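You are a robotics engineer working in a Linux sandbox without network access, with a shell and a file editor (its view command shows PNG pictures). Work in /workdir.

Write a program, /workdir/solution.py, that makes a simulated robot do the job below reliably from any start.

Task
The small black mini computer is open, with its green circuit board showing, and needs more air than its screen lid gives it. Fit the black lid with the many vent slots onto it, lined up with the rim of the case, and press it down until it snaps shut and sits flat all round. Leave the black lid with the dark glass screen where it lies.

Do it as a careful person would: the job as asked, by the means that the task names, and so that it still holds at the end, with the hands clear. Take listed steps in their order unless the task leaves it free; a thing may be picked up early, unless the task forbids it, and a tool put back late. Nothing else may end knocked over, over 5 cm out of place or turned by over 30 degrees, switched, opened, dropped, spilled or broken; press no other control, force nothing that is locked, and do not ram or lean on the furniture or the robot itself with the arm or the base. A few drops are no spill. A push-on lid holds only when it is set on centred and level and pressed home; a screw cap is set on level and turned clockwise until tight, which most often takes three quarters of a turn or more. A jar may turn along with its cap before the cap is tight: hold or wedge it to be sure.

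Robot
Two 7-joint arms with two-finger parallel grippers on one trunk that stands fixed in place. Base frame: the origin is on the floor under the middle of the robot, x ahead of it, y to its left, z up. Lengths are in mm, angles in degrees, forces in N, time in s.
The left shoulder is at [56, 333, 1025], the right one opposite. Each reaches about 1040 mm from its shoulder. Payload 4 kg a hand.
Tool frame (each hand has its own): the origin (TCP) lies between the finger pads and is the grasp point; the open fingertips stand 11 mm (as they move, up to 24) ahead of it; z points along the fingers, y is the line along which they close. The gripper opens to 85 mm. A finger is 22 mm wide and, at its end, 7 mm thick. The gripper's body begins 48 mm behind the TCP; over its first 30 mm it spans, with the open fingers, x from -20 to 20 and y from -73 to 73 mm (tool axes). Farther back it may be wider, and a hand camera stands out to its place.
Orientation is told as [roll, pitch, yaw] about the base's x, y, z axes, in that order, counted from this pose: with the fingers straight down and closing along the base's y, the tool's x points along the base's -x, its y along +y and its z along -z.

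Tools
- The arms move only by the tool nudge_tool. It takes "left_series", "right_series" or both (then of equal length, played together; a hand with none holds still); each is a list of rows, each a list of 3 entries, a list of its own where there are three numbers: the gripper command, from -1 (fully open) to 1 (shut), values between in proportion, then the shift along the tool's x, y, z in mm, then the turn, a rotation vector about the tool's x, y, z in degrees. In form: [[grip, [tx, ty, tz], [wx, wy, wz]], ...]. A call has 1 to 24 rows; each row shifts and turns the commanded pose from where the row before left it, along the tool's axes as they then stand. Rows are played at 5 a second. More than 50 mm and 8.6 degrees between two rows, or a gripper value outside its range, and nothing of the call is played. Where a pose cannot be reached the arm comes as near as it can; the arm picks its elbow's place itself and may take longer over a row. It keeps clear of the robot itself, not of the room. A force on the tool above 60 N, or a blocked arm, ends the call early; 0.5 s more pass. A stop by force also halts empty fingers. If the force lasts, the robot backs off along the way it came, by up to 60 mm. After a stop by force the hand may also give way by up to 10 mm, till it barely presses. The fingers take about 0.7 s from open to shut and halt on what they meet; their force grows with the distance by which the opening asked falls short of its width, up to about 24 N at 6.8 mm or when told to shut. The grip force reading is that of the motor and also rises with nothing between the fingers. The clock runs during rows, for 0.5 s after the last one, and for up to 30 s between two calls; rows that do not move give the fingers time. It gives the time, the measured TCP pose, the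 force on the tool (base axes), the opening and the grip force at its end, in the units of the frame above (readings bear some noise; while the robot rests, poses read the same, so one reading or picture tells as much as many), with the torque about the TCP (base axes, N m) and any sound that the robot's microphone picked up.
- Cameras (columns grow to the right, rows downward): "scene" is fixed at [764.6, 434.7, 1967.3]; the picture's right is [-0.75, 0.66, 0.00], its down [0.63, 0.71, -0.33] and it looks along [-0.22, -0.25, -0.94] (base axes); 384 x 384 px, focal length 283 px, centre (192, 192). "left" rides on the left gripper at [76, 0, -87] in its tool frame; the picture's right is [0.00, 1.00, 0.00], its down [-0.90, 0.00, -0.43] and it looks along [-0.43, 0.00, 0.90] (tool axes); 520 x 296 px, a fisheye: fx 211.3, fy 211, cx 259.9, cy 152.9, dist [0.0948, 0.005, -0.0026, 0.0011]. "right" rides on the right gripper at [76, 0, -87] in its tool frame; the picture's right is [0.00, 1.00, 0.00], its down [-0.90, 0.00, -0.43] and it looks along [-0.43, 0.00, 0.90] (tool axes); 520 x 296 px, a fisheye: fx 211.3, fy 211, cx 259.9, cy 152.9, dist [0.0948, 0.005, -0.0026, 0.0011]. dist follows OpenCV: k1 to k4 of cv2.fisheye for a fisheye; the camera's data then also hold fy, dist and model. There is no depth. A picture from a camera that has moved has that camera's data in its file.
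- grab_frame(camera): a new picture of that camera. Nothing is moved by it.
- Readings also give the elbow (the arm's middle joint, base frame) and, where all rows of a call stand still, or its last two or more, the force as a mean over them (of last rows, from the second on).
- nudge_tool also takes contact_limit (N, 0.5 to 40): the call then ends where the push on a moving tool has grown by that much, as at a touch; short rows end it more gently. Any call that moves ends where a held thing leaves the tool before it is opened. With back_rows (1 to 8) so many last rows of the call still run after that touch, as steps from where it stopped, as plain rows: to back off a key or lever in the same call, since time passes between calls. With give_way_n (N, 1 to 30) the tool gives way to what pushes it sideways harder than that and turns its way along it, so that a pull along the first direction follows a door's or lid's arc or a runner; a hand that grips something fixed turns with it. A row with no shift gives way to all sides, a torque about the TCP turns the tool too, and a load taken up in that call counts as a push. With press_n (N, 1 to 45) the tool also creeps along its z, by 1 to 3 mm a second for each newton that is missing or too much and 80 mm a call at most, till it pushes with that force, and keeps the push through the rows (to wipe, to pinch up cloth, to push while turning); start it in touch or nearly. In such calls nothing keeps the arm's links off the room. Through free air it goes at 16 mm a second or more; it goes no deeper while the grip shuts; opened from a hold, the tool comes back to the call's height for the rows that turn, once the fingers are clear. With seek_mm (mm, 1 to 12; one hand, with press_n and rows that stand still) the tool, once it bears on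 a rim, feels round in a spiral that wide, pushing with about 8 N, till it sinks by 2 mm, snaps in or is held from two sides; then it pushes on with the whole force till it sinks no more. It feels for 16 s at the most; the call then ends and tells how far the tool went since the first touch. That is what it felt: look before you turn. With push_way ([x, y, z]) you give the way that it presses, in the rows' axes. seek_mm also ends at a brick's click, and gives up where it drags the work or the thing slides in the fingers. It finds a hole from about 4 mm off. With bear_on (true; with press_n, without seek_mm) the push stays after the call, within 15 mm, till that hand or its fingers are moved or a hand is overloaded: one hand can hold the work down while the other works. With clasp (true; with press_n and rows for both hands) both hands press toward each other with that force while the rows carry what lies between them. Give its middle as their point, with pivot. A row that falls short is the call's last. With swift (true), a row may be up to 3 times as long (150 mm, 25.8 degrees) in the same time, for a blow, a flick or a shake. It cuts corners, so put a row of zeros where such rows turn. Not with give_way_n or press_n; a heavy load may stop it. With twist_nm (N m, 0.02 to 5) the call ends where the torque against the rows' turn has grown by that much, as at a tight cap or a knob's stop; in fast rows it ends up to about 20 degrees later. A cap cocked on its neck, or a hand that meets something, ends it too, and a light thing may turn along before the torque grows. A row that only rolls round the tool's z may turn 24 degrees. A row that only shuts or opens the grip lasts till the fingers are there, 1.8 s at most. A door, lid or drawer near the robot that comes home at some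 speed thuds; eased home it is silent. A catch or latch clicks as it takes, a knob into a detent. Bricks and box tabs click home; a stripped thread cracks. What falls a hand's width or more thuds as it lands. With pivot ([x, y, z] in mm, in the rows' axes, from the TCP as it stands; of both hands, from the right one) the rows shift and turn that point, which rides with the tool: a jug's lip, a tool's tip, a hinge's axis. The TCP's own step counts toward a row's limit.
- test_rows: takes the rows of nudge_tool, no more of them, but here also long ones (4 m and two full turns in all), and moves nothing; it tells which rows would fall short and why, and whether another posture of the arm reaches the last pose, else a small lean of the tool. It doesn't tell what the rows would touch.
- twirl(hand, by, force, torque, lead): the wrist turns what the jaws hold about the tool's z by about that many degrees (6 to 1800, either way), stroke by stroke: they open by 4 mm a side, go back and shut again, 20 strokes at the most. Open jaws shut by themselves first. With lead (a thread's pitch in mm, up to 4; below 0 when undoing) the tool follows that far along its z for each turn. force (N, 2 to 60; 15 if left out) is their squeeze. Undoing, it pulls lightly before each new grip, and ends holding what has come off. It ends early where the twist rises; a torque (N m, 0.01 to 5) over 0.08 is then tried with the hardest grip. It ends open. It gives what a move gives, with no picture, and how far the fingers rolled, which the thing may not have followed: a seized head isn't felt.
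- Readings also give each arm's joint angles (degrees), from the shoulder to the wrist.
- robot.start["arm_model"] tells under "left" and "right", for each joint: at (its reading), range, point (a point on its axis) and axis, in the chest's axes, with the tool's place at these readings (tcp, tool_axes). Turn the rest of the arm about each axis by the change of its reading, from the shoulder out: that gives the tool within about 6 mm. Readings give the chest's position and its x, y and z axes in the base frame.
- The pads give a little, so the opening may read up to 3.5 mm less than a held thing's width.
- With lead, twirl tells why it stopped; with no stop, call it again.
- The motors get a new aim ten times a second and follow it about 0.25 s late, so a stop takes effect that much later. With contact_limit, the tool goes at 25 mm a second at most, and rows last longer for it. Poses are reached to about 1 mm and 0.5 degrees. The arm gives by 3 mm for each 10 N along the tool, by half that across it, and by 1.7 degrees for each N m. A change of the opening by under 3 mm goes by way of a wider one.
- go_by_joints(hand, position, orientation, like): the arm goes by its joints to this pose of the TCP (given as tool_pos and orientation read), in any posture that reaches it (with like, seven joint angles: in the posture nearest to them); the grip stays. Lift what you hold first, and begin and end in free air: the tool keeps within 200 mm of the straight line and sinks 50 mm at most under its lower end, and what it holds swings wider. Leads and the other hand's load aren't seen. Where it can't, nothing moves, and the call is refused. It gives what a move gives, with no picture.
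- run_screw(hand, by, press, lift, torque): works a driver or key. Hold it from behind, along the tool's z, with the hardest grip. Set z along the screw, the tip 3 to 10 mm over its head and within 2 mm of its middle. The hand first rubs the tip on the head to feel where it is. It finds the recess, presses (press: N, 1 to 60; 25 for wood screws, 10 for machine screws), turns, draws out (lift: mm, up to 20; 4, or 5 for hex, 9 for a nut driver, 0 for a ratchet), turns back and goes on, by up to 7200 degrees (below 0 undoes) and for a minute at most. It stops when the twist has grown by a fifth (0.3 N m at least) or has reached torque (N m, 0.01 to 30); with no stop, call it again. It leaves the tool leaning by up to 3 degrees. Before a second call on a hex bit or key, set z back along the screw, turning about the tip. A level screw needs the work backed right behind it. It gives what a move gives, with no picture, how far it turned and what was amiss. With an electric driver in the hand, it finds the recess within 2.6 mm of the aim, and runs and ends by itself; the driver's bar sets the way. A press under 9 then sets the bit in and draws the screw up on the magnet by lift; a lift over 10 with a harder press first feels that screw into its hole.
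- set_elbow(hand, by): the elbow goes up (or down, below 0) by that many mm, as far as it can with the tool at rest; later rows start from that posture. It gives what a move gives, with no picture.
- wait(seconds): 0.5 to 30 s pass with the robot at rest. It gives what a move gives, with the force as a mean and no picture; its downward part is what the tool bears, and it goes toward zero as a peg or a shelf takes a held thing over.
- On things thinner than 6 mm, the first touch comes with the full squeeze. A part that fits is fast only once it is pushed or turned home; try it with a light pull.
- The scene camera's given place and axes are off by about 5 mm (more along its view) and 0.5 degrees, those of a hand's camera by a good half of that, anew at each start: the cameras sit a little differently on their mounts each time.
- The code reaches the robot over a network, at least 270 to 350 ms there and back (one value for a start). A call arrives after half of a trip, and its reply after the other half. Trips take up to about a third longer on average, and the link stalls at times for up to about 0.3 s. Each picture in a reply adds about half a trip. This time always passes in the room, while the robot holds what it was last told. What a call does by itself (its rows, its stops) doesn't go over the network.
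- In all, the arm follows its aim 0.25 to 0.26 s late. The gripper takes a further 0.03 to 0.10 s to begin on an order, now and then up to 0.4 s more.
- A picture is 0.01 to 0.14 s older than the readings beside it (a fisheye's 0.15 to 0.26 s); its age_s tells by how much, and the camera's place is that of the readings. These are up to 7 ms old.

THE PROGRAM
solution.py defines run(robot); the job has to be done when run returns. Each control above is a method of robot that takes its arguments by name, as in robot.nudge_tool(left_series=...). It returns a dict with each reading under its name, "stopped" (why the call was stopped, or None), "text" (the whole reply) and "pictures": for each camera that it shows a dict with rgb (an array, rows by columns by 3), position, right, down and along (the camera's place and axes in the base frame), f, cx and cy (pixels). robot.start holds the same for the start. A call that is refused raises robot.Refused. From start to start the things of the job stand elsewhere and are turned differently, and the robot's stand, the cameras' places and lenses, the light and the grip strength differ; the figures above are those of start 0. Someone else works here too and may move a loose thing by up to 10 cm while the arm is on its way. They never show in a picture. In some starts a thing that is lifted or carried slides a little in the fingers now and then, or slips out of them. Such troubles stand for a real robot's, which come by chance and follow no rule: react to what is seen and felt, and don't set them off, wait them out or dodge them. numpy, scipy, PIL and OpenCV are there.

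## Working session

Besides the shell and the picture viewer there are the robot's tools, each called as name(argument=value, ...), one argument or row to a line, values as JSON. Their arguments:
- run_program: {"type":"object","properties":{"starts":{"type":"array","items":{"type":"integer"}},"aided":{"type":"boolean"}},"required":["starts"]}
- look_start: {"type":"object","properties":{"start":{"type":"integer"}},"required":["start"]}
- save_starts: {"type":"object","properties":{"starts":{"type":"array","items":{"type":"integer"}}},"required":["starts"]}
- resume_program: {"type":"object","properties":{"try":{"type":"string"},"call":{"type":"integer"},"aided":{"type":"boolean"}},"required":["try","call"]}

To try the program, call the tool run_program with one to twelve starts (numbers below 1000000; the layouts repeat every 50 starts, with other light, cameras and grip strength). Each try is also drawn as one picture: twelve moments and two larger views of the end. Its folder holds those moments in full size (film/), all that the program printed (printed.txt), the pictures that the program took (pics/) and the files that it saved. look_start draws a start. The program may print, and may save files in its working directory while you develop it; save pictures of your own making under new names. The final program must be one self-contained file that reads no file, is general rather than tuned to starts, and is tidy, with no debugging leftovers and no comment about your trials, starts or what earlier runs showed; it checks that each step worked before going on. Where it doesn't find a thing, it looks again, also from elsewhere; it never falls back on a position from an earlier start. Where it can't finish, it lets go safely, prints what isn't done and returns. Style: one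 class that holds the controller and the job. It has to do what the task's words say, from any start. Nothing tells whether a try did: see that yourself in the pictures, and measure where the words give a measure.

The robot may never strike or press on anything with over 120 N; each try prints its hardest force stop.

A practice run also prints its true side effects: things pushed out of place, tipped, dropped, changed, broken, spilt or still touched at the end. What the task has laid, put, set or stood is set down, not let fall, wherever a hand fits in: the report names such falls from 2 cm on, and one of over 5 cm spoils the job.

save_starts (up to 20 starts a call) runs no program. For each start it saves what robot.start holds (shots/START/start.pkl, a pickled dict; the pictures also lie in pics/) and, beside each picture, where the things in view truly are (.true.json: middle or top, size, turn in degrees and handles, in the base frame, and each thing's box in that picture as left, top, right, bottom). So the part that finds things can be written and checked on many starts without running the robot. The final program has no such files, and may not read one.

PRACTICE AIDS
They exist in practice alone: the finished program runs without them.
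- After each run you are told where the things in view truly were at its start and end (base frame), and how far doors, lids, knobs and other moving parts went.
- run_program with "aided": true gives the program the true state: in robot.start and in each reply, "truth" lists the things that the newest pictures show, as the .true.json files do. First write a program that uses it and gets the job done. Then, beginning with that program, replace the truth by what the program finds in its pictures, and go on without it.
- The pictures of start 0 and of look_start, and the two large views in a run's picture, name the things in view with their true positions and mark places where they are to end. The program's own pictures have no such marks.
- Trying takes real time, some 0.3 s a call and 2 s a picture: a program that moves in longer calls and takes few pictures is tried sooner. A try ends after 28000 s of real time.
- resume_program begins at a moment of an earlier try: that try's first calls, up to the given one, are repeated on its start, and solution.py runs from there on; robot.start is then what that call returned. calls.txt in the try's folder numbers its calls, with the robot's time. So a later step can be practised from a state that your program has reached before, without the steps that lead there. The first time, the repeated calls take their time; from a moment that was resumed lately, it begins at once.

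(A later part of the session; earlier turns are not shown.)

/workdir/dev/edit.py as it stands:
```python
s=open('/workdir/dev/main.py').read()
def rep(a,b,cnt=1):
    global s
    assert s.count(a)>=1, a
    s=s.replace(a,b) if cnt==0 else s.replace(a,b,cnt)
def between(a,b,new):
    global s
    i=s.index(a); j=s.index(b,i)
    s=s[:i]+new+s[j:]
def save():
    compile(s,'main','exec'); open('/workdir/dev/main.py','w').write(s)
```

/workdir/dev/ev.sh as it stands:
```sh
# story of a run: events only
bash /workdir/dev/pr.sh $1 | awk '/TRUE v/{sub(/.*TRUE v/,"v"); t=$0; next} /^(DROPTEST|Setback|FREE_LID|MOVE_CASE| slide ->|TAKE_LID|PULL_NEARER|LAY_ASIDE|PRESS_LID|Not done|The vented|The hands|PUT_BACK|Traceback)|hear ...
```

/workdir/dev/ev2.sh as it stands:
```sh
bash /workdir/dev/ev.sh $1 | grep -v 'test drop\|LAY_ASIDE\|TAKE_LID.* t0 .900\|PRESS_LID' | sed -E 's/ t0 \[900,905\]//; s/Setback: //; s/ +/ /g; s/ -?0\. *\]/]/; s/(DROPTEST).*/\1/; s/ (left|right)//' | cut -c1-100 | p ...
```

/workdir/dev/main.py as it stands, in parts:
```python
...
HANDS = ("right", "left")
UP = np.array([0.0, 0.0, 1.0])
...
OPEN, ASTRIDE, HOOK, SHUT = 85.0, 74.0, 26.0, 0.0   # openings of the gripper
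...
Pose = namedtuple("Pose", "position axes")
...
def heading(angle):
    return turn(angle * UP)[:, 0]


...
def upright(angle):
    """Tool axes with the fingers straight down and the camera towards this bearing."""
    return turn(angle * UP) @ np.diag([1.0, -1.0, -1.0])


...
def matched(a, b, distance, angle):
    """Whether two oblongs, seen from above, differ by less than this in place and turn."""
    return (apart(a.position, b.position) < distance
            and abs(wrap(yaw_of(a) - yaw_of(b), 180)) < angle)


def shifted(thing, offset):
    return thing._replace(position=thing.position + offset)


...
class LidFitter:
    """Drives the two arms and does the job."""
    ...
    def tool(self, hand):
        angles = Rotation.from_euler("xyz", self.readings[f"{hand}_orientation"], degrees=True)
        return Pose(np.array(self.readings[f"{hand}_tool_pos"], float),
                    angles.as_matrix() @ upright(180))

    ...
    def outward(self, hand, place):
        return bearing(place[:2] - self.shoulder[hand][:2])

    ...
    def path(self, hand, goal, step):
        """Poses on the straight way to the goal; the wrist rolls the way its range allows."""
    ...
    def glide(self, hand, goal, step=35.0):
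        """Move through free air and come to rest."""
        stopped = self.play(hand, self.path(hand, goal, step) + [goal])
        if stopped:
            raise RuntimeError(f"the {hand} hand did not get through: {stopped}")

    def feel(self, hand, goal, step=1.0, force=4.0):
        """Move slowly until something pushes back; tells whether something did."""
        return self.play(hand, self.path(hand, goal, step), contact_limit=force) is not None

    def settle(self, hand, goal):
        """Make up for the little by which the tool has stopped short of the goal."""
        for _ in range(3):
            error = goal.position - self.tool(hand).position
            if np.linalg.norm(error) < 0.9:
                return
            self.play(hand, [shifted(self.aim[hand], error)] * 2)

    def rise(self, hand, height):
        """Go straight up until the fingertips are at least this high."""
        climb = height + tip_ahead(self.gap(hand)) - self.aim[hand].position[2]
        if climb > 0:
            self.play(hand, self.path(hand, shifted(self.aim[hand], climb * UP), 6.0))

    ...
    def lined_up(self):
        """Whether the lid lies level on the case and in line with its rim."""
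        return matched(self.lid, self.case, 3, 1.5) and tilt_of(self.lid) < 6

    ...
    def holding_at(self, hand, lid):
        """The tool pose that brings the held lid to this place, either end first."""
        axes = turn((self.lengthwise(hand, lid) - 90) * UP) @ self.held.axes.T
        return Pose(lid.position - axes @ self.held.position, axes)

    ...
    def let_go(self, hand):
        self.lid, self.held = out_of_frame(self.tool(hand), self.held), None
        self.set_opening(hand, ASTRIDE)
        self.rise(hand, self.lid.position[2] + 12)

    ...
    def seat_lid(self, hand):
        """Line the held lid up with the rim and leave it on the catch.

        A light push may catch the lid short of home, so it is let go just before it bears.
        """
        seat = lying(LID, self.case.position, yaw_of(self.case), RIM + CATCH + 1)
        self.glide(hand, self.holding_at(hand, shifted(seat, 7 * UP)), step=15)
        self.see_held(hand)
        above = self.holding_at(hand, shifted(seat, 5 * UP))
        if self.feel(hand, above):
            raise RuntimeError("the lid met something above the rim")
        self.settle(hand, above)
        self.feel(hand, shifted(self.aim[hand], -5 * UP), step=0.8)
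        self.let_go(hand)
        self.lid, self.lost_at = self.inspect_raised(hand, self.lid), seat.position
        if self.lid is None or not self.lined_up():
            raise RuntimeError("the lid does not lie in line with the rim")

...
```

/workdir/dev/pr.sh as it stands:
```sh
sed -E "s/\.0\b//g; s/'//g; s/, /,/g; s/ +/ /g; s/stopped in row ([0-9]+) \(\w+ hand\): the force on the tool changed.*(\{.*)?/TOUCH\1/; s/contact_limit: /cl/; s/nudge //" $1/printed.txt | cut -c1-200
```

View /workdir/runs/023_start21/film.png

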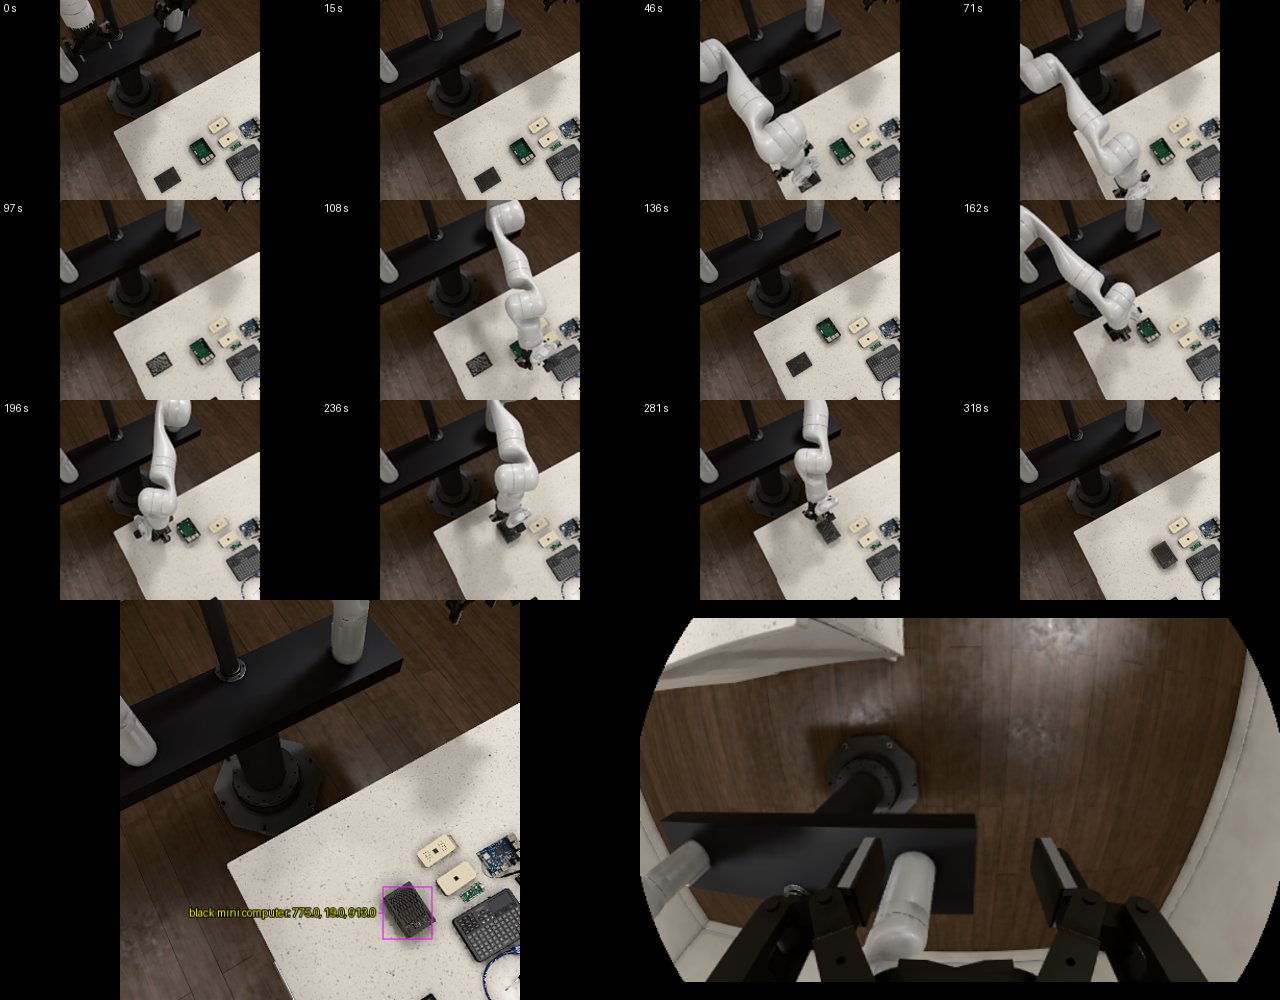

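```bash
cd /workdir; cat > dev/ends.py <<'E'
import sys,glob,cv2,numpy as np
rows=[]
for r in sys.argv[1:]:
    p=[f for f in sorted(glob.glob(r+'/pics/*.png'),key=lambda f:int(f.split('/')[-1].split('_')[0])) if 'scene' not in f][-2:]
    ims=[cv2.resize(cv2.imread(f)[0:230,145:375],(400,400),interpolation=cv2.INTER_CUBIC) for f in p]
    ims=[np.uint8(255*(i/255.)**0.6) for i in ims]
    e=cv2.imread(r+'/film.png')[600:1000,120:520]
    row=np.hstack(ims+[e]); cv2.putText(row,r.split('_')[-1],(5,20),0,0.7,(0,0,255),2); rows.append(row)
cv2.imwrite('/tmp/ends.png',np.vstack(rows))
E
python3 dev/ends.py runs/023_start{21,23,24,27}
```

```text
(no output)
```

View /tmp/ends.png

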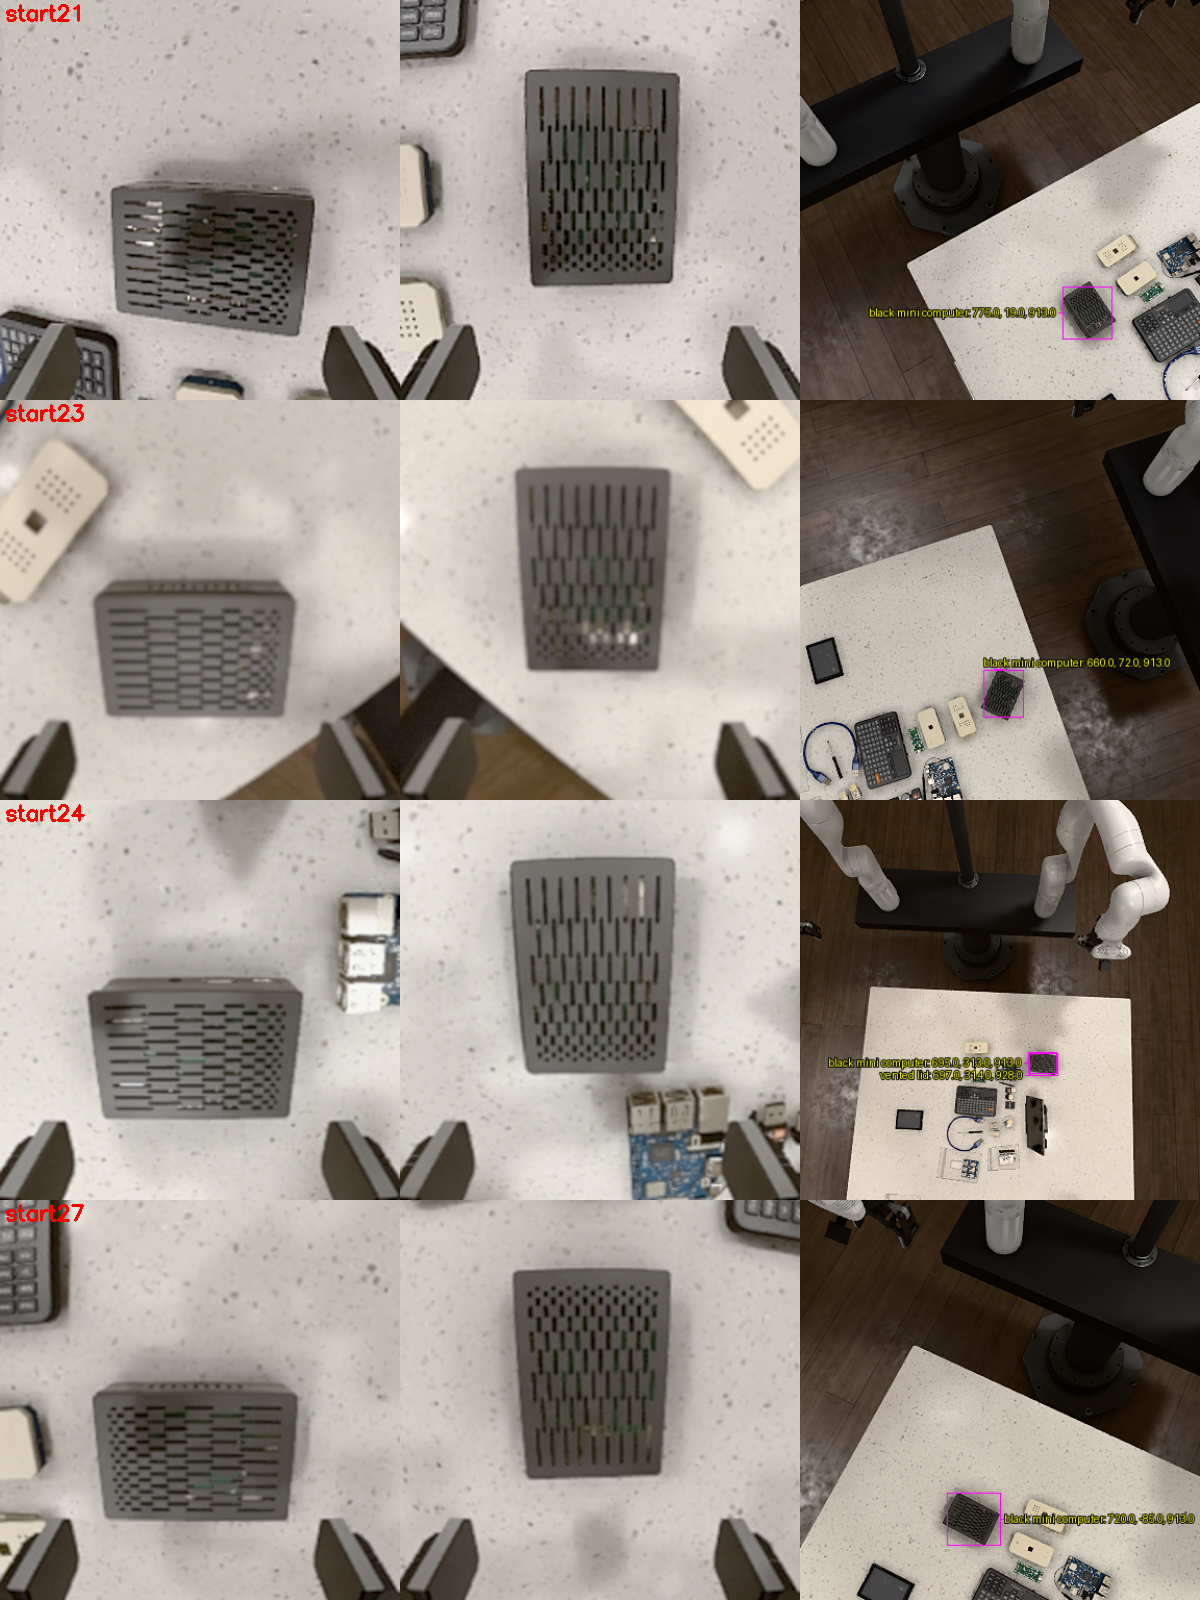

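```bash
cd /workdir; cp dev/main.py solution.py; cat >> solution.py <<'E'


def run(robot):
    import pickle
    np.set_printoptions(precision=1, suppress=True)
    f = LidFitter.__new__(LidFitter); f.robot = robot; f.readings = robot.start
    f.aim = {h: f.tool(h) for h in HANDS}; f.opening = dict.fromkeys(HANDS, SHUT); f.held = None; f.snapped = False
    f.shoulder = {'left': np.array([56, 333, 1025.]), 'right': np.array([56, -333, 1025.])}
    h = 'left'; rng = np.random.default_rng(0)
    for name, side, rad in (('straight', 0, 0), ('side', 4, 0), ('side+out', 4, 3), ('side+in', 4, -3)):
        for p, a in (((600, 120), 30), ((730, 340), -60), ((660, 480), 70)):
            goal = Pose(np.array([*p, 975.]), upright(a)); aim = goal; out = []
            o = f.outward(h, goal.position)
            for _ in range(4):
                f.glide(h, shifted(aim, 5 * UP + side * heading(o + 90) + rad * heading(o)), step=15)
                f.feel(h, aim)
                e = goal.position - f.tool(h).position; out.append(str(e)); aim = shifted(aim, e)
            print(name, *out)
    print(' ' * 600)
E
```

```text
(no output)
```

resume_program(
  try="011_start9",
  call=88,
  aided=true,
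)

```text
start 9: the program ran to its end; ended at 398 s after 99 calls; force stops 0; side effects: none; picture: runs/024_start9/film.png
truly, at the start (base frame, mm): black mini computer middle [613.0, 103.0, 913.0], turned 154.0 degrees; perforated lid middle [705.0, 37.0, 907.0], turned 3.0 degrees; wide window lid middle [708.0, 46.0, 902.0], turned 179.0 degrees; ribbed camera lid middle [772.0, 38.0, 912.0], turned 2.0 degrees; blue computer board middle [780.0, 149.0, 909.0], turned -2.0 degrees; camera box middle [772.0, 38.0, 907.0], turned 2.0 degrees; vented lid middle [780.0, -250.0, 902.0], turned 0.0 degrees; green controller board middle [811.0, 51.0, 902.0], turned 2.0 degrees; antenna middle [822.0, 145.0, 902.0], turned -12.0 degrees
truly, at the end (base frame, mm): black mini computer middle [611.0, 103.0, 913.0], turned 154.0 degrees; crumb middle [586.0, 276.0, 901.0], turned 20.0 degrees; blue computer board middle [780.0, 149.0, 909.0], turned -2.0 degrees; small monitor middle [934.0, 243.0, 950.0], turned 3.0 degrees; monitor stand middle [927.0, 249.0, 934.0], turned 3.0 degrees; antenna middle [822.0, 145.0, 902.0], turned -12.0 degrees; wireless dongle middle [840.0, 159.0, 904.0], turned 1.0 degrees; vented lid middle [612.0, 103.0, 929.0], turned 154.0 degrees; usb microphone middle [862.0, 155.0, 903.0], turned 2.0 degrees; card adapter middle [889.0, 161.0, 902.0], turned 0.0 degrees; antenna lead middle [791.0, 105.0, 902.0]; pot lid middle [941.0, 157.0, 922.0], turned 0.0 degrees; clear pot middle [941.0, 157.0, 911.0], turned 0.0 degrees; video adapter middle [944.0, 159.0, 907.0], turned 52.0 degrees; wide window lid middle [708.0, 46.0, 902.0], turned 179.0 degrees; keyboard power switch middle [835.0, 73.0, 906.0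], slid to -0.0 (shut 0.0, open 4.0)
truly, parts that move: keyboard power switch slides from 0 (shut) to 4 (open) mm: -0 at the start, -0 to -0 on the way, -0 at the end; help key slides from 0 (shut) to 1 (open) mm: -0 at the start, -0 to -0 on the way, -0 at the end; ok key slides from 0 (shut) to 1 (open) mm: -0 at the start, -0 to -0 on the way, -0 at the end; desktop key slides from 0 (shut) to 1 (open) mm: -0 at the start, -0 to -0 on the way, -0 at the end
straight [-0.6 -0.1 -1.1] [ 0.2 -0.4 -0.4] [ 0.2 -0.1  0.3] [-0.4  0.3 -0.1]
straight [-0.2  0.2 -1.6] [-0.5  0.1 -0.6] [-0.4 -0.1  0.2] [-0.1  0.  -0.4]
straight [-0.8 -0.1 -3.5] [ 0.  -0.1  0.8] [-0.3  0.  -0.5] [ 0.6 -0.2  0. ]
side [-1.4  0.2 -2.2] [0.5 0.  0.1] [-0.7  0.1 -0.3] [-0.9  0.1  0.4]
side [-3.   0.9 -2.4] [ 0.9  0.2 -0.6] [-0.7 -0.1  0. ] [-0.1 -0.2  0.3]
side [-1.6  1.2 -4. ] [-0.4  0.3  0.4] [ 0.5 -0.1 -0.6] [ 0.1 -0.1  0. ]
side+out [-2.   0.9 -4. ] [-0.5  0.1 -0.6] [ 0.7 -1.1 -0.2] [ 0.2  0.5 -0.2]
side+out [-2.1  0.2 -4.8] [-0.5  1.  -0.2] [ 0.2  0.5 -0.5] [0.  0.8 0.8]
side+out [-2.4  2.1 -5. ] [-0.4  0.2 -0.6] [-0.3 -0.4 -0.1] [-0.2 -0.5 -0.6]
side+in [-3.1  1.5 -5.1] [0.  1.1 0.4] [ 0.1 -0.6 -0.6] [ 0.8 -0.1 -0.4]
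side+in [-1.8  0.8 -6.5] [-0.5  0.8  0. ] [-0.4 -0.2 -0.7] [ 1.  -0.8  0.8]
side+in [-2.1  0.7 -7.3] [-0.7  0.1  0. ] [ 0.4  0.  -0.3] [-0.3  0.6 -0.4]
```

```bash
cd /workdir/dev; cat > /tmp/e.py <<'E'
import sys; sys.path.insert(0,'/workdir/dev')
from edit import *
between("    def settle(", "    def rise(", '''    def settle(self, hand, goal):
        """Make up for the play in the joints: come down anew until the tool ends at the goal."""
        for _ in range(4):
            error = goal.position - self.tool(hand).position
            if np.hypot(*error[:2]) < 0.5 and abs(error[2]) < 0.7:
                return
            corrected = shifted(self.aim[hand], error)
            self.glide(hand, shifted(corrected, 5 * UP))
            if self.feel(hand, corrected):
                return

''')
rep('''        above = self.holding_at(hand, shifted(seat, 5 * UP))
        if self.feel(hand, above):
            raise RuntimeError("the lid met something above the rim")
        self.settle(hand, above)
        self.feel(hand, shifted(self.aim[hand], -5 * UP), step=0.8)
        self.let_go(hand)
''','''        goal = self.holding_at(hand, seat)
        self.feel(hand, shifted(goal, 2 * UP))
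        self.settle(hand, goal)
        if np.linalg.norm(self.tool(hand).position - goal.position) > 3.5:
            raise RuntimeError("the lid did not come down to the rim")
        self.let_go(hand)
''')
rep("matched(self.lid, self.case, 3, 1.5)", "matched(self.lid, self.case, 1.8, 1.5)")
save()
E
python3 /tmp/e.py; cd ..; cat dev/main.py dev/debug.py > solution.py
```

```text
(no output)
```

run_program(
  starts=[21,23,24,25,27,102,103,106,109,110],
  aided=true,
)

```text
start 21: the program ran to its end; ended at 338 s after 141 calls; force stops 0; side effects: none; picture: runs/025_start21/film.png
truly, at the start (base frame, mm): black mini computer middle [759.0, 20.0, 913.0], turned -88.0 degrees
truly, at the end (base frame, mm): black mini computer middle [775.0, 19.0, 913.0], turned -89.0 degrees; crumb middle [586.0, 376.0, 901.0], turned 20.0 degrees
truly, parts that move: left click key slides from 0 (shut) to 1 (open) mm: -0 at the start, -0 to -0 on the way, -0 at the end; right click key slides from 0 (shut) to 1 (open) mm: -0 at the start, -0 to -0 on the way, -0 at the end; space key slides from 0 (shut) to 1 (open) mm: -0 at the start, -0 to -0 on the way, -0 at the end; search key slides from 0 (shut) to 1 (open) mm: -0 at the start, -0 to -0 on the way, -0 at the end; desktop key slides from 0 (shut) to 1 (open) mm: -0 at the start, -0 to -0 on the way, -0 at the end; mail key slides from 0 (shut) to 1 (open) mm: -0 at the start, -0 to -0 on the way, -0 at the end; help key slides from 0 (shut) to 1 (open) mm: -0 at the start, -0 to -0 on the way, -0 at the end; web key slides from 0 (shut) to 1 (open) mm: -0 at the start, -0 to -0 on the way, -0 at the end

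start 23: the program ran to its end; ended at 242 s after 104 calls; force stops 0; side effects: none; picture: runs/025_start23/film.png
truly, at the start (base frame, mm): black mini computer middle [658.0, 73.0, 913.0], turned 137.0 degrees
truly, at the end (base frame, mm): black mini computer middle [659.0, 72.0, 913.0], turned 137.0 degrees; crumb middle [636.0, 326.0, 901.0], turned 20.0 degrees
truly, parts that move: left click key slides from 0 (shut) to 1 (open) mm: -0 at the start, -0 to -0 on the way, -0 at the end; right click key slides from 0 (shut) to 1 (open) mm: -0 at the start, -0 to -0 on the way, -0 at the end; enter key slides from 0 (shut) to 1 (open) mm: -0 at the start, -0 to -0 on the way, -0 at the end; space key slides from 0 (shut) to 1 (open) mm: -0 at the start, -0 to -0 on the way, -0 at the end; keyboard power switch slides from 0 (shut) to 4 (open) mm: -0 at the start, -0 to -0 on the way, -0 at the end; ok key slides from 0 (shut) to 1 (open) mm: -0 at the start, -0 to -0 on the way, -0 at the end; help key slides from 0 (shut) to 1 (open) mm: -0 at the start, -0 to -0 on the way, -0 at the end; desktop key slides from 0 (shut) to 1 (open) mm: -0 at the start, -0 to -0 on the way, -0 at the end

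start 24: the program ran to its end; ended at 223 s after 101 calls; force stops 0; side effects: none; picture: runs/025_start24/film.png
truly, at the start (base frame, mm): black mini computer middle [694.0, 313.0, 913.0], turned -7.0 degrees
truly, at the end (base frame, mm): black mini computer middle [695.0, 313.0, 913.0], turned -6.0 degrees; vented lid middle [695.0, 313.0, 928.0], turned 174.0 degrees
truly, parts that move: keyboard power switch slides from 0 (shut) to 4 (open) mm: -0 at the start, -0 to -0 on the way, -0 at the end; right click key slides from 0 (shut) to 1 (open) mm: -0 at the start, -0 to -0 on the way, -0 at the end; delete key slides from 0 (shut) to 1 (open) mm: -0 at the start, -0 to -0 on the way, -0 at the end; backspace key slides from 0 (shut) to 1 (open) mm: -0 at the start, -0 to -0 on the way, -0 at the end; top left unit drawer slides from 0 (shut) to 475 (open) mm: 0 at the start, 0 to 0 on the way, 0 at the end; p key slides from 0 (shut) to 1 (open) mm: -0 at the start, -0 to -0 on the way, -0 at the end; open bracket key slides from 0 (shut) to 1 (open) mm: -0 at the start, -0 to -0 on the way, -0 at the end; search key slides from 0 (shut) to 1 (open) mm: -0 at the start, -0 to -0 on the way, -0 at the end

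start 25: the program ran to its end; ended at 324 s after 144 calls; force stops 0; side effects: none; picture: runs/025_start25/film.png
truly, at the start (base frame, mm): black mini computer middle [654.0, 347.0, 913.0], turned -139.0 degrees; perforated lid middle [705.0, 87.0, 907.0], turned 3.0 degrees; vented lid middle [780.0, -200.0, 902.0], turned 0.0 degrees; wide window lid middle [708.0, 96.0, 902.0], turned 179.0 degrees; ribbed camera lid middle [772.0, 88.0, 912.0], turned 2.0 degrees; camera box middle [772.0, 88.0, 907.0], turned 2.0 degrees
truly, at the end (base frame, mm): black mini computer middle [655.0, 349.0, 913.0], turned -139.0 degrees; vented lid middle [655.0, 349.0, 928.0], turned 42.0 degrees
truly, parts that move: keyboard power switch slides from 0 (shut) to 4 (open) mm: -0 at the start, -0 to -0 on the way, -0 at the end; right click key slides from 0 (shut) to 1 (open) mm: -0 at the start, -0 to -0 on the way, -0 at the end; delete key slides from 0 (shut) to 1 (open) mm: -0 at the start, -0 to -0 on the way, -0 at the end; reset button slides from 0 (shut) to 0 (open) mm: -0 at the start, -0 to -0 on the way, -0 at the end; card adapter lock slider slides from 0 (shut) to 3 (open) mm: 0 at the start, 0 to 0 on the way, 0 at the end; top left unit drawer slides from 0 (shut) to 475 (open) mm: 0 at the start, 0 to 0 on the way, 0 at the end; second left unit drawer slides from 0 (shut) to 475 (open) mm: 0 at the start, 0 to 0 on the way, 0 at the end; search key slides from 0 (shut) to 1 (open) mm: -0 at the start, -0 to -0 on the way, -0 at the end

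start 27: the program ran to its end; ended at 215 s after 88 calls; force stops 0; side effects: none; picture: runs/025_start27/film.png
truly, at the start (base frame, mm): black mini computer middle [729.0, -86.0, 913.0], turned 179.0 degrees; perforated lid middle [655.0, 37.0, 907.0], turned 3.0 degrees; wide window lid middle [658.0, 46.0, 902.0], turned 179.0 degrees; ribbed camera lid middle [722.0, 38.0, 912.0], turned 2.0 degrees; blue computer board middle [730.0, 149.0, 909.0], turned -2.0 degrees; camera box middle [722.0, 38.0, 907.0], turned 2.0 degrees; green controller board middle [761.0, 51.0, 902.0], turned 2.0 degrees; antenna middle [772.0, 145.0, 902.0], turned -12.0 degrees; wireless dongle middle [790.0, 159.0, 904.0], turned 1.0 degrees; usb microphone middle [812.0, 155.0, 903.0], turned 2.0 degrees; mini keyboard middle [830.0, 47.0, 906.0], turned 88.0 degrees
truly, at the end (base frame, mm): black mini computer middle [718.0, -86.0, 913.0], turned 180.0 degrees
truly, parts that move: second left unit drawer slides from 0 (shut) to 475 (open) mm: 0 at the start, 0 to 0 on the way, 0 at the end; search key slides from 0 (shut) to 1 (open) mm: -0 at the start, -0 to -0 on the way, -0 at the end; mail key slides from 0 (shut) to 1 (open) mm: -0 at the start, -0 to -0 on the way, -0 at the end; desktop key slides from 0 (shut) to 1 (open) mm: -0 at the start, -0 to -0 on the way, -0 at the end; softer key slides from 0 (shut) to 1 (open) mm: -0 at the start, -0 to -0 on the way, -0 at the end; web key slides from 0 (shut) to 1 (open) mm: -0 at the start, -0 to -0 on the way, -0 at the end; help key slides from 0 (shut) to 1 (open) mm: -0 at the start, -0 to -0 on the way, -0 at the end; last track key slides from 0 (shut) to 1 (open) mm: -0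 at the start, -0 to -0 on the way, -0 at the end

start 102: the program ran to its end; ended at 789 s after 273 calls; force stops 0; side effects: none; picture: runs/025_start102/film.png
truly, at the start (base frame, mm): black mini computer middle [666.0, 97.0, 913.0], turned -109.0 degrees
truly, at the end (base frame, mm): black mini computer middle [656.0, 173.0, 913.0], turned -114.0 degrees; vented lid middle [656.0, 173.0, 928.0], turned 66.0 degrees
truly, parts that move: top left unit drawer slides from 0 (shut) to 475 (open) mm: 0 at the start, 0 to 0 on the way, 0 at the end; keyboard power switch slides from 0 (shut) to 4 (open) mm: -0 at the start, -0 to -0 on the way, -0 at the end; help key slides from 0 (shut) to 1 (open) mm: -0 at the start, -0 to -0 on the way, -0 at the end; ok key slides from 0 (shut) to 1 (open) mm: -0 at the start, -0 to -0 on the way, -0 at the end; desktop key slides from 0 (shut) to 1 (open) mm: -0 at the start, -0 to -0 on the way, -0 at the end; music key slides from 0 (shut) to 1 (open) mm: -0 at the start, -0 to -0 on the way, -0 at the end; search key slides from 0 (shut) to 1 (open) mm: -0 at the start, -0 to -0 on the way, -0 at the end; end key slides from 0 (shut) to 1 (open) mm: -0 at the start, -0 to -0 on the way, -0 at the end

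start 103: the program ran to its end; ended at 403 s after 170 calls; force stops 0; side effects: none; picture: runs/025_start103/film.png
truly, at the start (base frame, mm): black mini computer middle [754.0, 370.0, 913.0], turned 59.0 degrees; vented lid middle [780.0, -200.0, 902.0], turned 0.0 degrees; perforated lid middle [705.0, 87.0, 907.0], turned 3.0 degrees; wide window lid middle [708.0, 96.0, 902.0], turned 179.0 degrees; ribbed camera lid middle [772.0, 88.0, 912.0], turned 2.0 degrees
truly, at the end (base frame, mm): black mini computer middle [737.0, 381.0, 913.0], turned 60.0 degrees; vented lid middle [737.0, 381.0, 929.0], turned 60.0 degrees
truly, parts that move: delete key slides from 0 (shut) to 1 (open) mm: -0 at the start, -0 to -0 on the way, -0 at the end; right click key slides from 0 (shut) to 1 (open) mm: -0 at the start, -0 to -0 on the way, -0 at the end; backspace key slides from 0 (shut) to 1 (open) mm: -0 at the start, -0 to -0 on the way, -0 at the end; f ten key slides from 0 (shut) to 1 (open) mm: -0 at the start, -0 to -0 on the way, -0 at the end; backslash key slides from 0 (shut) to 1 (open) mm: -0 at the start, -0 to -0 on the way, -0 at the end; left click key slides from 0 (shut) to 1 (open) mm: -0 at the start, -0 to -0 on the way, -0 at the end; top left unit drawer slides from 0 (shut) to 475 (open) mm: 0 at the start, 0 to 0 on the way, 0 at the end; second left unit drawer slides from 0 (shut) to 475 (open) mm: 0 at the start, 0 to 0 on the way, 0 at the end

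start 106: the program ran to its end; ended at 214 s after 93 calls; force stops 0; side effects: none; picture: runs/025_start106/film.png
truly, at the start (base frame, mm): black mini computer middle [593.0, 11.0, 913.0], turned 83.0 degrees; perforated lid middle [655.0, 137.0, 907.0], turned 3.0 degrees; wide window lid middle [658.0, 146.0, 902.0], turned 179.0 degrees
truly, at the end (base frame, mm): black mini computer middle [594.0, 12.0, 913.0], turned 84.0 degrees
truly, parts that move: left click key slides from 0 (shut) to 1 (open) mm: -0 at the start, -0 to -0 on the way, -0 at the end; right click key slides from 0 (shut) to 1 (open) mm: -0 at the start, -0 to -0 on the way, -0 at the end; top left unit drawer slides from 0 (shut) to 475 (open) mm: 0 at the start, 0 to 0 on the way, 0 at the end; search key slides from 0 (shut) to 1 (open) mm: -0 at the start, -0 to -0 on the way, -0 at the end; desktop key slides from 0 (shut) to 1 (open) mm: -0 at the start, -0 to -0 on the way, -0 at the end; mail key slides from 0 (shut) to 1 (open) mm: -0 at the start, -0 to -0 on the way, -0 at the end; help key slides from 0 (shut) to 1 (open) mm: -0 at the start, -0 to -0 on the way, -0 at the end; web key slides from 0 (shut) to 1 (open) mm: -0 at the start, -0 to -0 on the way, -0 at the end

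start 109: the program ran to its end; ended at 264 s after 118 calls; force stops 0; side effects: none; picture: runs/025_start109/film.png
truly, at the start (base frame, mm): black mini computer middle [613.0, 103.0, 913.0], turned 154.0 degrees; perforated lid middle [705.0, 37.0, 907.0], turned 3.0 degrees; wide window lid middle [708.0, 46.0, 902.0], turned 179.0 degrees; blue computer board middle [780.0, 149.0, 909.0], turned -2.0 degrees; ribbed camera lid middle [772.0, 38.0, 912.0], turned 2.0 degrees; camera box middle [772.0, 38.0, 907.0], turned 2.0 degrees; vented lid middle [780.0, -250.0, 902.0], turned 0.0 degrees; antenna middle [822.0, 145.0, 902.0], turned -12.0 degrees; green controller board middle [811.0, 51.0, 902.0], turned 2.0 degrees; wireless dongle middle [840.0, 159.0, 904.0], turned 1.0 degrees
truly, at the end (base frame, mm): black mini computer middle [615.0, 102.0, 913.0], turned 154.0 degrees; crumb middle [586.0, 276.0, 901.0], turned 20.0 degrees
truly, parts that move: right click key slides from 0 (shut) to 1 (open) mm: -0 at the start, -0 to -0 on the way, -0 at the end; space key slides from 0 (shut) to 1 (open) mm: -0 at the start, -0 to -0 on the way, -0 at the end; keyboard power switch slides from 0 (shut) to 4 (open) mm: -0 at the start, -0 to -0 on the way, -0 at the end; ok key slides from 0 (shut) to 1 (open) mm: -0 at the start, -0 to -0 on the way, -0 at the end; end key slides from 0 (shut) to 1 (open) mm: -0 at the start, -0 to -0 on the way, -0 at the end; help key slides from 0 (shut) to 1 (open) mm: -0 at the start, -0 to -0 on the way, -0 at the end; left click key slides from 0 (shut) to 1 (open) mm: -0 at the start, -0 to -0 on the way, -0 at the end; desktop key slides from 0 (shut) to 1 (open) mm: -0 at the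 start, -0 to -0 on the way, -0 at the end

start 110: the program ran to its end; ended at 273 s after 124 calls; force stops 0; side effects: none; picture: runs/025_start110/film.png
truly, at the start (base frame, mm): black mini computer middle [756.0, 345.0, 913.0], turned 22.0 degrees
truly, at the end (base frame, mm): black mini computer middle [743.0, 337.0, 913.0], turned 23.0 degrees; vented lid middle [743.0, 337.0, 928.0], turned 22.0 degrees
truly, parts that move: right click key slides from 0 (shut) to 1 (open) mm: -0 at the start, -0 to -0 on the way, -0 at the end; delete key slides from 0 (shut) to 1 (open) mm: -0 at the start, -0 to -0 on the way, -0 at the end; backspace key slides from 0 (shut) to 1 (open) mm: -0 at the start, -0 to -0 on the way, -0 at the end; f ten key slides from 0 (shut) to 1 (open) mm: -0 at the start, -0 to -0 on the way, -0 at the end; backslash key slides from 0 (shut) to 1 (open) mm: -0 at the start, -0 to -0 on the way, -0 at the end; zero key slides from 0 (shut) to 1 (open) mm: -0 at the start, -0 to -0 on the way, -0 at the end; left click key slides from 0 (shut) to 1 (open) mm: -0 at the start, -0 to -0 on the way, -0 at the end; reset button slides from 0 (shut) to 0 (open) mm: -0 at the start, -0 to -0 on the way, -0 at the end
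```

```bash
cd /workdir; for r in runs/025*; do echo "== $r"; bash dev/ev2.sh $r | sed 's/The vented.*/OK/'; done; for s in 103 25; do echo; bash dev/pr.sh runs/025_start$s | awk '/^SEAT_LID/{s=1} s{print} /inspect_raised ->/{s=0}' | grep -v "locate\|vents" | cut -c1-130; done
```

```text
== runs/025_start102
33: FREE_LID |v [830,-200,902] 0|51: slide -> [-104. 0.1]|153: the computer is not where it was. |v [658,174,939] 71 t0 [936,942]|166: FREE_LID |v [671,229,916] 65 t27 [900,932]|186: a part is not where it was expected.|
191: FREE_LID|218: slide -> [ 58. -27.1]|242: FREE_LID |v [729,198,915] 60 t25 [900,931]|272: slide -> [ 4. 6.9]|296: FREE_LID |v [729,201,915] 60 t25 [900,931]|324: slide -> [ 4. 6.9]|343: the lid did not follow the fin
gers. |v [730,203,915] 60 t25 [900,930]|348: FREE_LID|375: slide -> [ 4. 6.9]|385: the lid did not follow the fingers. |v [731,206,902] 58|391: FREE_LID|409: slide -> [-105.1 65.8]|430: a part is not where it was expecte
d. |v [625,274,902] 58|462: TAKE_LID|507: heard: snap} |509: press_at -> 930.34|514: press_at -> 930.19|519: press_at -> 930.23|523: OK
== runs/025_start103
33: FREE_LID |v [780,-200,902] 0|50: slide -> [-52. 0.2]|65: MOVE_CASE |v [728,-200,902] 0|82: slide -> [-17.2 10.2]|105: TAKE_LID|185: the lid slipped out of the fingers. |v [671,338,938] 59 t0 [935,940]|235: TAKE_LID |
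v [737,382,929] 60 t0 [927,932]|292: heard: snap} |294: press_at -> 931.36|299: press_at -> 931.31|304: press_at -> 931.57|308: OK
== runs/025_start106
33: FREE_LID |v [730,-150,902] 0|50: slide -> [-16. 0.]|143: heard: snap} |145: press_at -> 930.3|150: press_at -> 930.22|155: press_at -> 930.42|159: OK
== runs/025_start109
33: FREE_LID |v [780,-250,902] 0|50: slide -> [-44. 0.2]|181: heard: snap} |183: press_at -> 930.25|188: press_at -> 930.26|193: press_at -> 930.47|197: OK
== runs/025_start110
33: FREE_LID |v [780,-200,902] 0|50: slide -> [-52. -0.2]|65: MOVE_CASE |v [728,-200,902] 0|82: slide -> [-14.8 -6.1]|105: TAKE_LID|202: heard: snap} |204: press_at -> 930.14|209: press_at -> 930.07|214: press_at -> 930.
19|218: OK
== runs/025_start21
33: FREE_LID |v [780,-150,902] 0|50: slide -> [-64. 0.]|65: MOVE_CASE |v [715,-149,902] 0|83: slide -> [-96. -2.2]|106: TAKE_LID|203: heard: snap} |205: press_at -> 930.27|210: press_at -> 930.18|215: press_at -> 930.45|
221: MOVE_CASE|231: slide -> [112. 2.2]|243: OK
== runs/025_start23
33: FREE_LID |v [830,-200,902] 0|51: slide -> [-104. 0.1]|167: heard: snap} |169: press_at -> 930.37|174: press_at -> 930.37|179: press_at -> 930.42|183: OK
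== runs/025_start24
150: heard: snap} |152: press_at -> 930.21|157: press_at -> 930.25|162: press_at -> 930.52|166: OK
== runs/025_start25
38: FREE_LID |v [780,-200,902] 0|55: slide -> [-52. 0.]|174: the lid does not lie in line with the rim. |v [653,350,929] 40 t0 [927,932]|198: TAKE_LID|253: heard: snap} |255: press_at -> 930.33|260: press_at -> 930.43|26
5: press_at -> 930.36|269: OK
== runs/025_start27
28: MOVE_CASE |v [730,-250,902] 0|45: slide -> [-36. 0.6]|79: TAKE_LID|126: heard: snap} |128: press_at -> 931.5|133: press_at -> 931.5|138: press_at -> 931.47|144: MOVE_CASE|153: slide -> [24. -0.2]|165: OK
is snapped shut and sits flat on the computer. |v [718,-86,929] 0 t0 [927,932]

SEAT_LID left
 #108 234.6 l [736.9,381.2,953.9] [0.1,-0.9,149.5] F[-0.1,0.5,-0.2] gap 49 stopped in row 7 (left hand): the held thing left the t
Setback: the lid slipped out of the fingers.
 #109 236.1 l [736.6,380.3,971] [0.2,-0.9,149.5] F[0,0.3,0.9] gap 49 
SURVEY
 #110 239.8 l [351.2,428.6,1099] [0,0.1,179.9] F[0.1,1.3,0.4] gap 49 
 #111 242.2 go_by l [350.7,429,1099.9] [-0.1,0,179.8] F[0.1,1,0.7] gap 49 
 #112 pic scene TRUE b [736,380,913] 60 t0 [900,925] TRUE v [737,382,929] 60 t0 [927,932]
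INSPECT left L[736.9 381.2 902.6] yaw 0 tilt 0
 #113 247.1 l [689.8,378.3,1025.8] [-0.1,-0.3,-175.8] F[-0.9,0,-0.3] gap 84.6 
 #114 pic left TRUE b [736,380,913] 60 t0 [900,925] TRUE v [737,382,929] 60 t0 [927,932]
 fit25 x1 L[739. 378.5 902.6] yaw -1.9 tilt 0 share 0.28 
 fit26 x1 L[782.5 202.1 902.6] yaw -1 tilt 0 share 0.69 
 fit27 x1 L[782.5 202.2 902.6] yaw -1 tilt 0 share 0.69 
 fit28 x1 L[753.4 379.1 902.6] yaw 149.9 tilt 0 share 0.72 
 fit29 x1 L[753.4 378.9 902.6] yaw 149.9 tilt 0 share 0.75 
 fit30 x1 L[698. 391.1 902.6] yaw 150.5 tilt 0 share 0.30 
INSPECT_RAISED left L[737.5 382.2 931.3] yaw 60.3 tilt 2
 #115 256.4 l [731.5,373.5,989] [0.6,0.5,-119.6] F[0.6,-0.1,0.8] gap 84.6 
 #116 pic left TRUE b [736,380,913] 60 t0 [900,925] TRUE v [737,382,929] 60 t0 [927,932]
 #117 260.5 l [698,405.6,988.1] [0,0.1,150.2] F[0.3,-0.2,0.6] gap 84.6 
 #118 pic left TRUE b [736,380,913] 60 t0 [900,925] TRUE v [737,382,929] 60 t0 [927,932]
 inspect_raised -> L[736.8 382.6 930.3] yaw 60.4 tilt 1
SEAT_LID left
 #141 330.4 l [736.5,380.5,954.8] [0.1,0.1,149.6] F[0.3,0.1,-0.4] gap 60.7 
SEE_HELD left
 #142 pic left TRUE b [736,380,913] 60 t0 [900,925] TRUE v [736,381,939] 60 t0 [936,942]
 fit50 x1 L[736.4 380.5 938. ] yaw -120.4 tilt 0.2 share 1.00 
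 fit51 x1 L[736.3 380.6 938. ] yaw -120.4 tilt 0.1 share 1.00 
 held [-0.18,0,16.81] [-0.2 0. 0. ]
 #143 333 l {cl4} [737,380.7,949.7] [0.1,0.1,149.6] F[0.1,-0.4,0.8] gap 60.7 
 #144 334.4 l [735.9,380.2,951.8] [0.1,0.1,149.6] F[0.4,-0.2,0.1] gap 60.7 
 #145 336.4 l {cl4} [736.6,379.7,947.6] [0.1,0.1,149.6] F[0.6,-0.2,0.8] gap 60.7 
 #146 337.9 l [736.2,380.4,951.5] [0.1,0.1,149.6] F[0,0.7,0] gap 60.7 
 #147 340 l {cl4} [735.9,380.9,945.6] [0.1,0.1,149.6] F[0.5,0.3,-0.3] gap 60.7 
 #148 341.3 l [737,380.9,953.5] [0,0.1,149.6] F[-0.4,-0.4,0.6] gap 60.7 
 #149 343.4 l {cl4} [736.3,380.3,949.4] [0.1,0.1,149.6] F[-0.8,0.9,-0.5] gap 60.7 
 #150 344.7 l [736.5,381.2,951.5] [0.1,0.1,149.6] F[0.5,-0.2,-0.8] gap 60.7 
 #151 346.9 l {cl4} [736.4,381.1,947.3] [0.1,0.1,149.6] F[-0.7,0.6,0.2] gap 60.7 
 #152 348.4 l [736.4,381.2,947.5] [0,0.1,149.6] F[0.9,-0.5,-0.7] gap 74.1 
 #153 349.7 l [736.1,381.5,957.7] [0.1,0.1,149.6] F[-0.2,0,0] gap 74.1 
INSPECT_RAISED left L[736.3 381.1 930.5] yaw -120.4 tilt 0.2
 #154 353.3 l [731.7,372.1,988.2] [0.6,0.7,-120.4] F[0.7,0.1,0] gap 85.4 
 #155 pic left TRUE b [736,381,913] 60 t0 [900,925] TRUE v [736,381,929] 60 t0 [927,932]
 #156 357.3 l [697.7,404.2,988.2] [-0.1,0.3,149.7] F[-0.5,-1.2,0.1] gap 85.4 
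 #157 pic left TRUE b [736,381,913] 60 t0 [900,925] TRUE v [736,381,929] 60 t0 [927,932]
 inspect_raised -> L[736.5 380.6 929.7] yaw 59.6 tilt 1.7

SEAT_LID left
 #83 175.2 l [654.7,345.5,956.6] [-0.5,-0.2,130.6] F[0.4,-0.6,0.6] gap 61.1 
SEE_HELD left
 #84 pic left TRUE b [654,347,913] -139 t0 [900,925] TRUE v [654,346,939] 41 t0 [937,942]
 fit26 x1 L[654.7 346.4 938.5] yaw -139.4 tilt 0.5 share 1.00 
 fit27 x1 L[654.7 346.4 938.5] yaw -139.4 tilt 0.5 share 1.00 
 held [-0.65,-0.4,18.14] [ 0. -0. 0.]
 #85 177.6 l {cl4} [654.3,345.8,953] [-0.4,-0.2,130.6] F[-0.2,-0.4,-0.4] gap 61.1 
 #86 178.8 l [654,346.6,953.9] [-0.4,-0.2,130.6] F[0.2,0.4,0] gap 61.1 
 #87 180.9 l {cl4} [654.4,345.1,947.8] [-0.4,-0.2,130.6] F[-0.1,0.2,-0.8] gap 61.1 
 #88 182.1 l [654.8,346.8,954.4] [-0.4,-0.2,130.6] F[-0.5,0.5,-0.2] gap 61.1 
 #89 184.1 l {cl4} [654.7,346.6,949.4] [-0.4,-0.2,130.6] F[0.5,-0.6,-0.1] gap 61.1 
 #90 185.3 l [655,346.8,953.8] [-0.4,-0.2,130.6] F[0.9,0.4,-0.5] gap 61.1 
 #91 187.3 l {cl4} [654.3,346.7,948.8] [-0.4,-0.2,130.6] F[0.5,0.1,0.1] gap 61.1 
 #92 188.7 l [654.1,347.6,949.2] [-0.2,0.2,130.6] F[0,0,0] gap 73.9 
 #93 189.9 l [654,346.7,960.2] [-0.2,0.2,130.6] F[-0.1,-0.3,-0.4] gap 73.9 
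INSPECT_RAISED left L[654.2 347.6 930.7] yaw -139.4 tilt 0.4
 #94 193.3 l [646.9,340.2,990.4] [0,-0.1,-139.6] F[0.2,0.5,-0.8] gap 84.8 
 #95 pic left TRUE b [654,349,913] -139 t0 [900,925] TRUE v [653,350,929] 40 t0 [927,932]
 #96 197.2 l [624.9,380.3,989.2] [-0.2,-0.1,130.3] F[1,0,-0.2] gap 84.8 
 #97 pic left TRUE b [654,349,913] -139 t0 [900,925] TRUE v [653,350,929] 40 t0 [927,932]
 inspect_raised -> L[653.7 349.6 930.2] yaw 39.2 tilt 0.6
SEAT_LID left
 #121 265.7 l [652.7,348.6,954.2] [0.5,0.3,131.5] F[0.4,0.1,-0.5] gap 60.8 
SEE_HELD left
 #122 pic left TRUE b [654,349,913] -139 t0 [900,925] TRUE v [652,349,938] 41 t1 [935,942]
 fit44 x1 L[652.6 349.3 937.5] yaw -138.9 tilt 0.1 share 1.00 
 fit45 x1 L[652.6 349.3 937.5] yaw -138.9 tilt 0.1 share 1.00 
 held [-0.64,-0.53,16.74] [-0.2 0.5 -0.4]
 #123 268.1 l {cl4} [653.1,348.3,948.7] [0.4,0.3,131.5] F[0.3,0.1,-0.2] gap 60.8 
 #124 269.2 l [653.4,349.2,952.6] [0.4,0.3,131.5] F[0,-0.9,0.7] gap 60.8 
 #125 271.2 l {cl4} [653.5,349.3,947.8] [0.5,0.3,131.5] F[0.2,-0.6,0.3] gap 60.8 
 #126 272.7 l [653.5,349.2,947.7] [0.4,0.3,131.5] F[0.3,-0.8,0.3] gap 74.2 
 #127 273.9 l [653.5,348.3,957.7] [0.4,0.3,131.5] F[0.3,0.8,-0.2] gap 74.2 
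INSPECT_RAISED left L[653.4 350. 931.1] yaw -138.9 tilt 0.1
 #128 277.3 l [645,343.2,987] [0,0,-138.9] F[-0.1,0.3,0.7] gap 85 
 #129 pic left TRUE b [654,349,913] -139 t0 [900,925] TRUE v [653,349,929] 42 t0 [927,932]
 #130 281.1 l [622.9,384.1,988.1] [-0.1,0.1,131.1] F[0.3,0.1,0.4] gap 85 
 #131 pic left TRUE b [654,349,913] -139 t0 [900,925] TRUE v [653,349,929] 42 t0 [927,932]
 inspect_raised -> L[653.6 349.4 930. ] yaw 41.1 tilt 1.5
```

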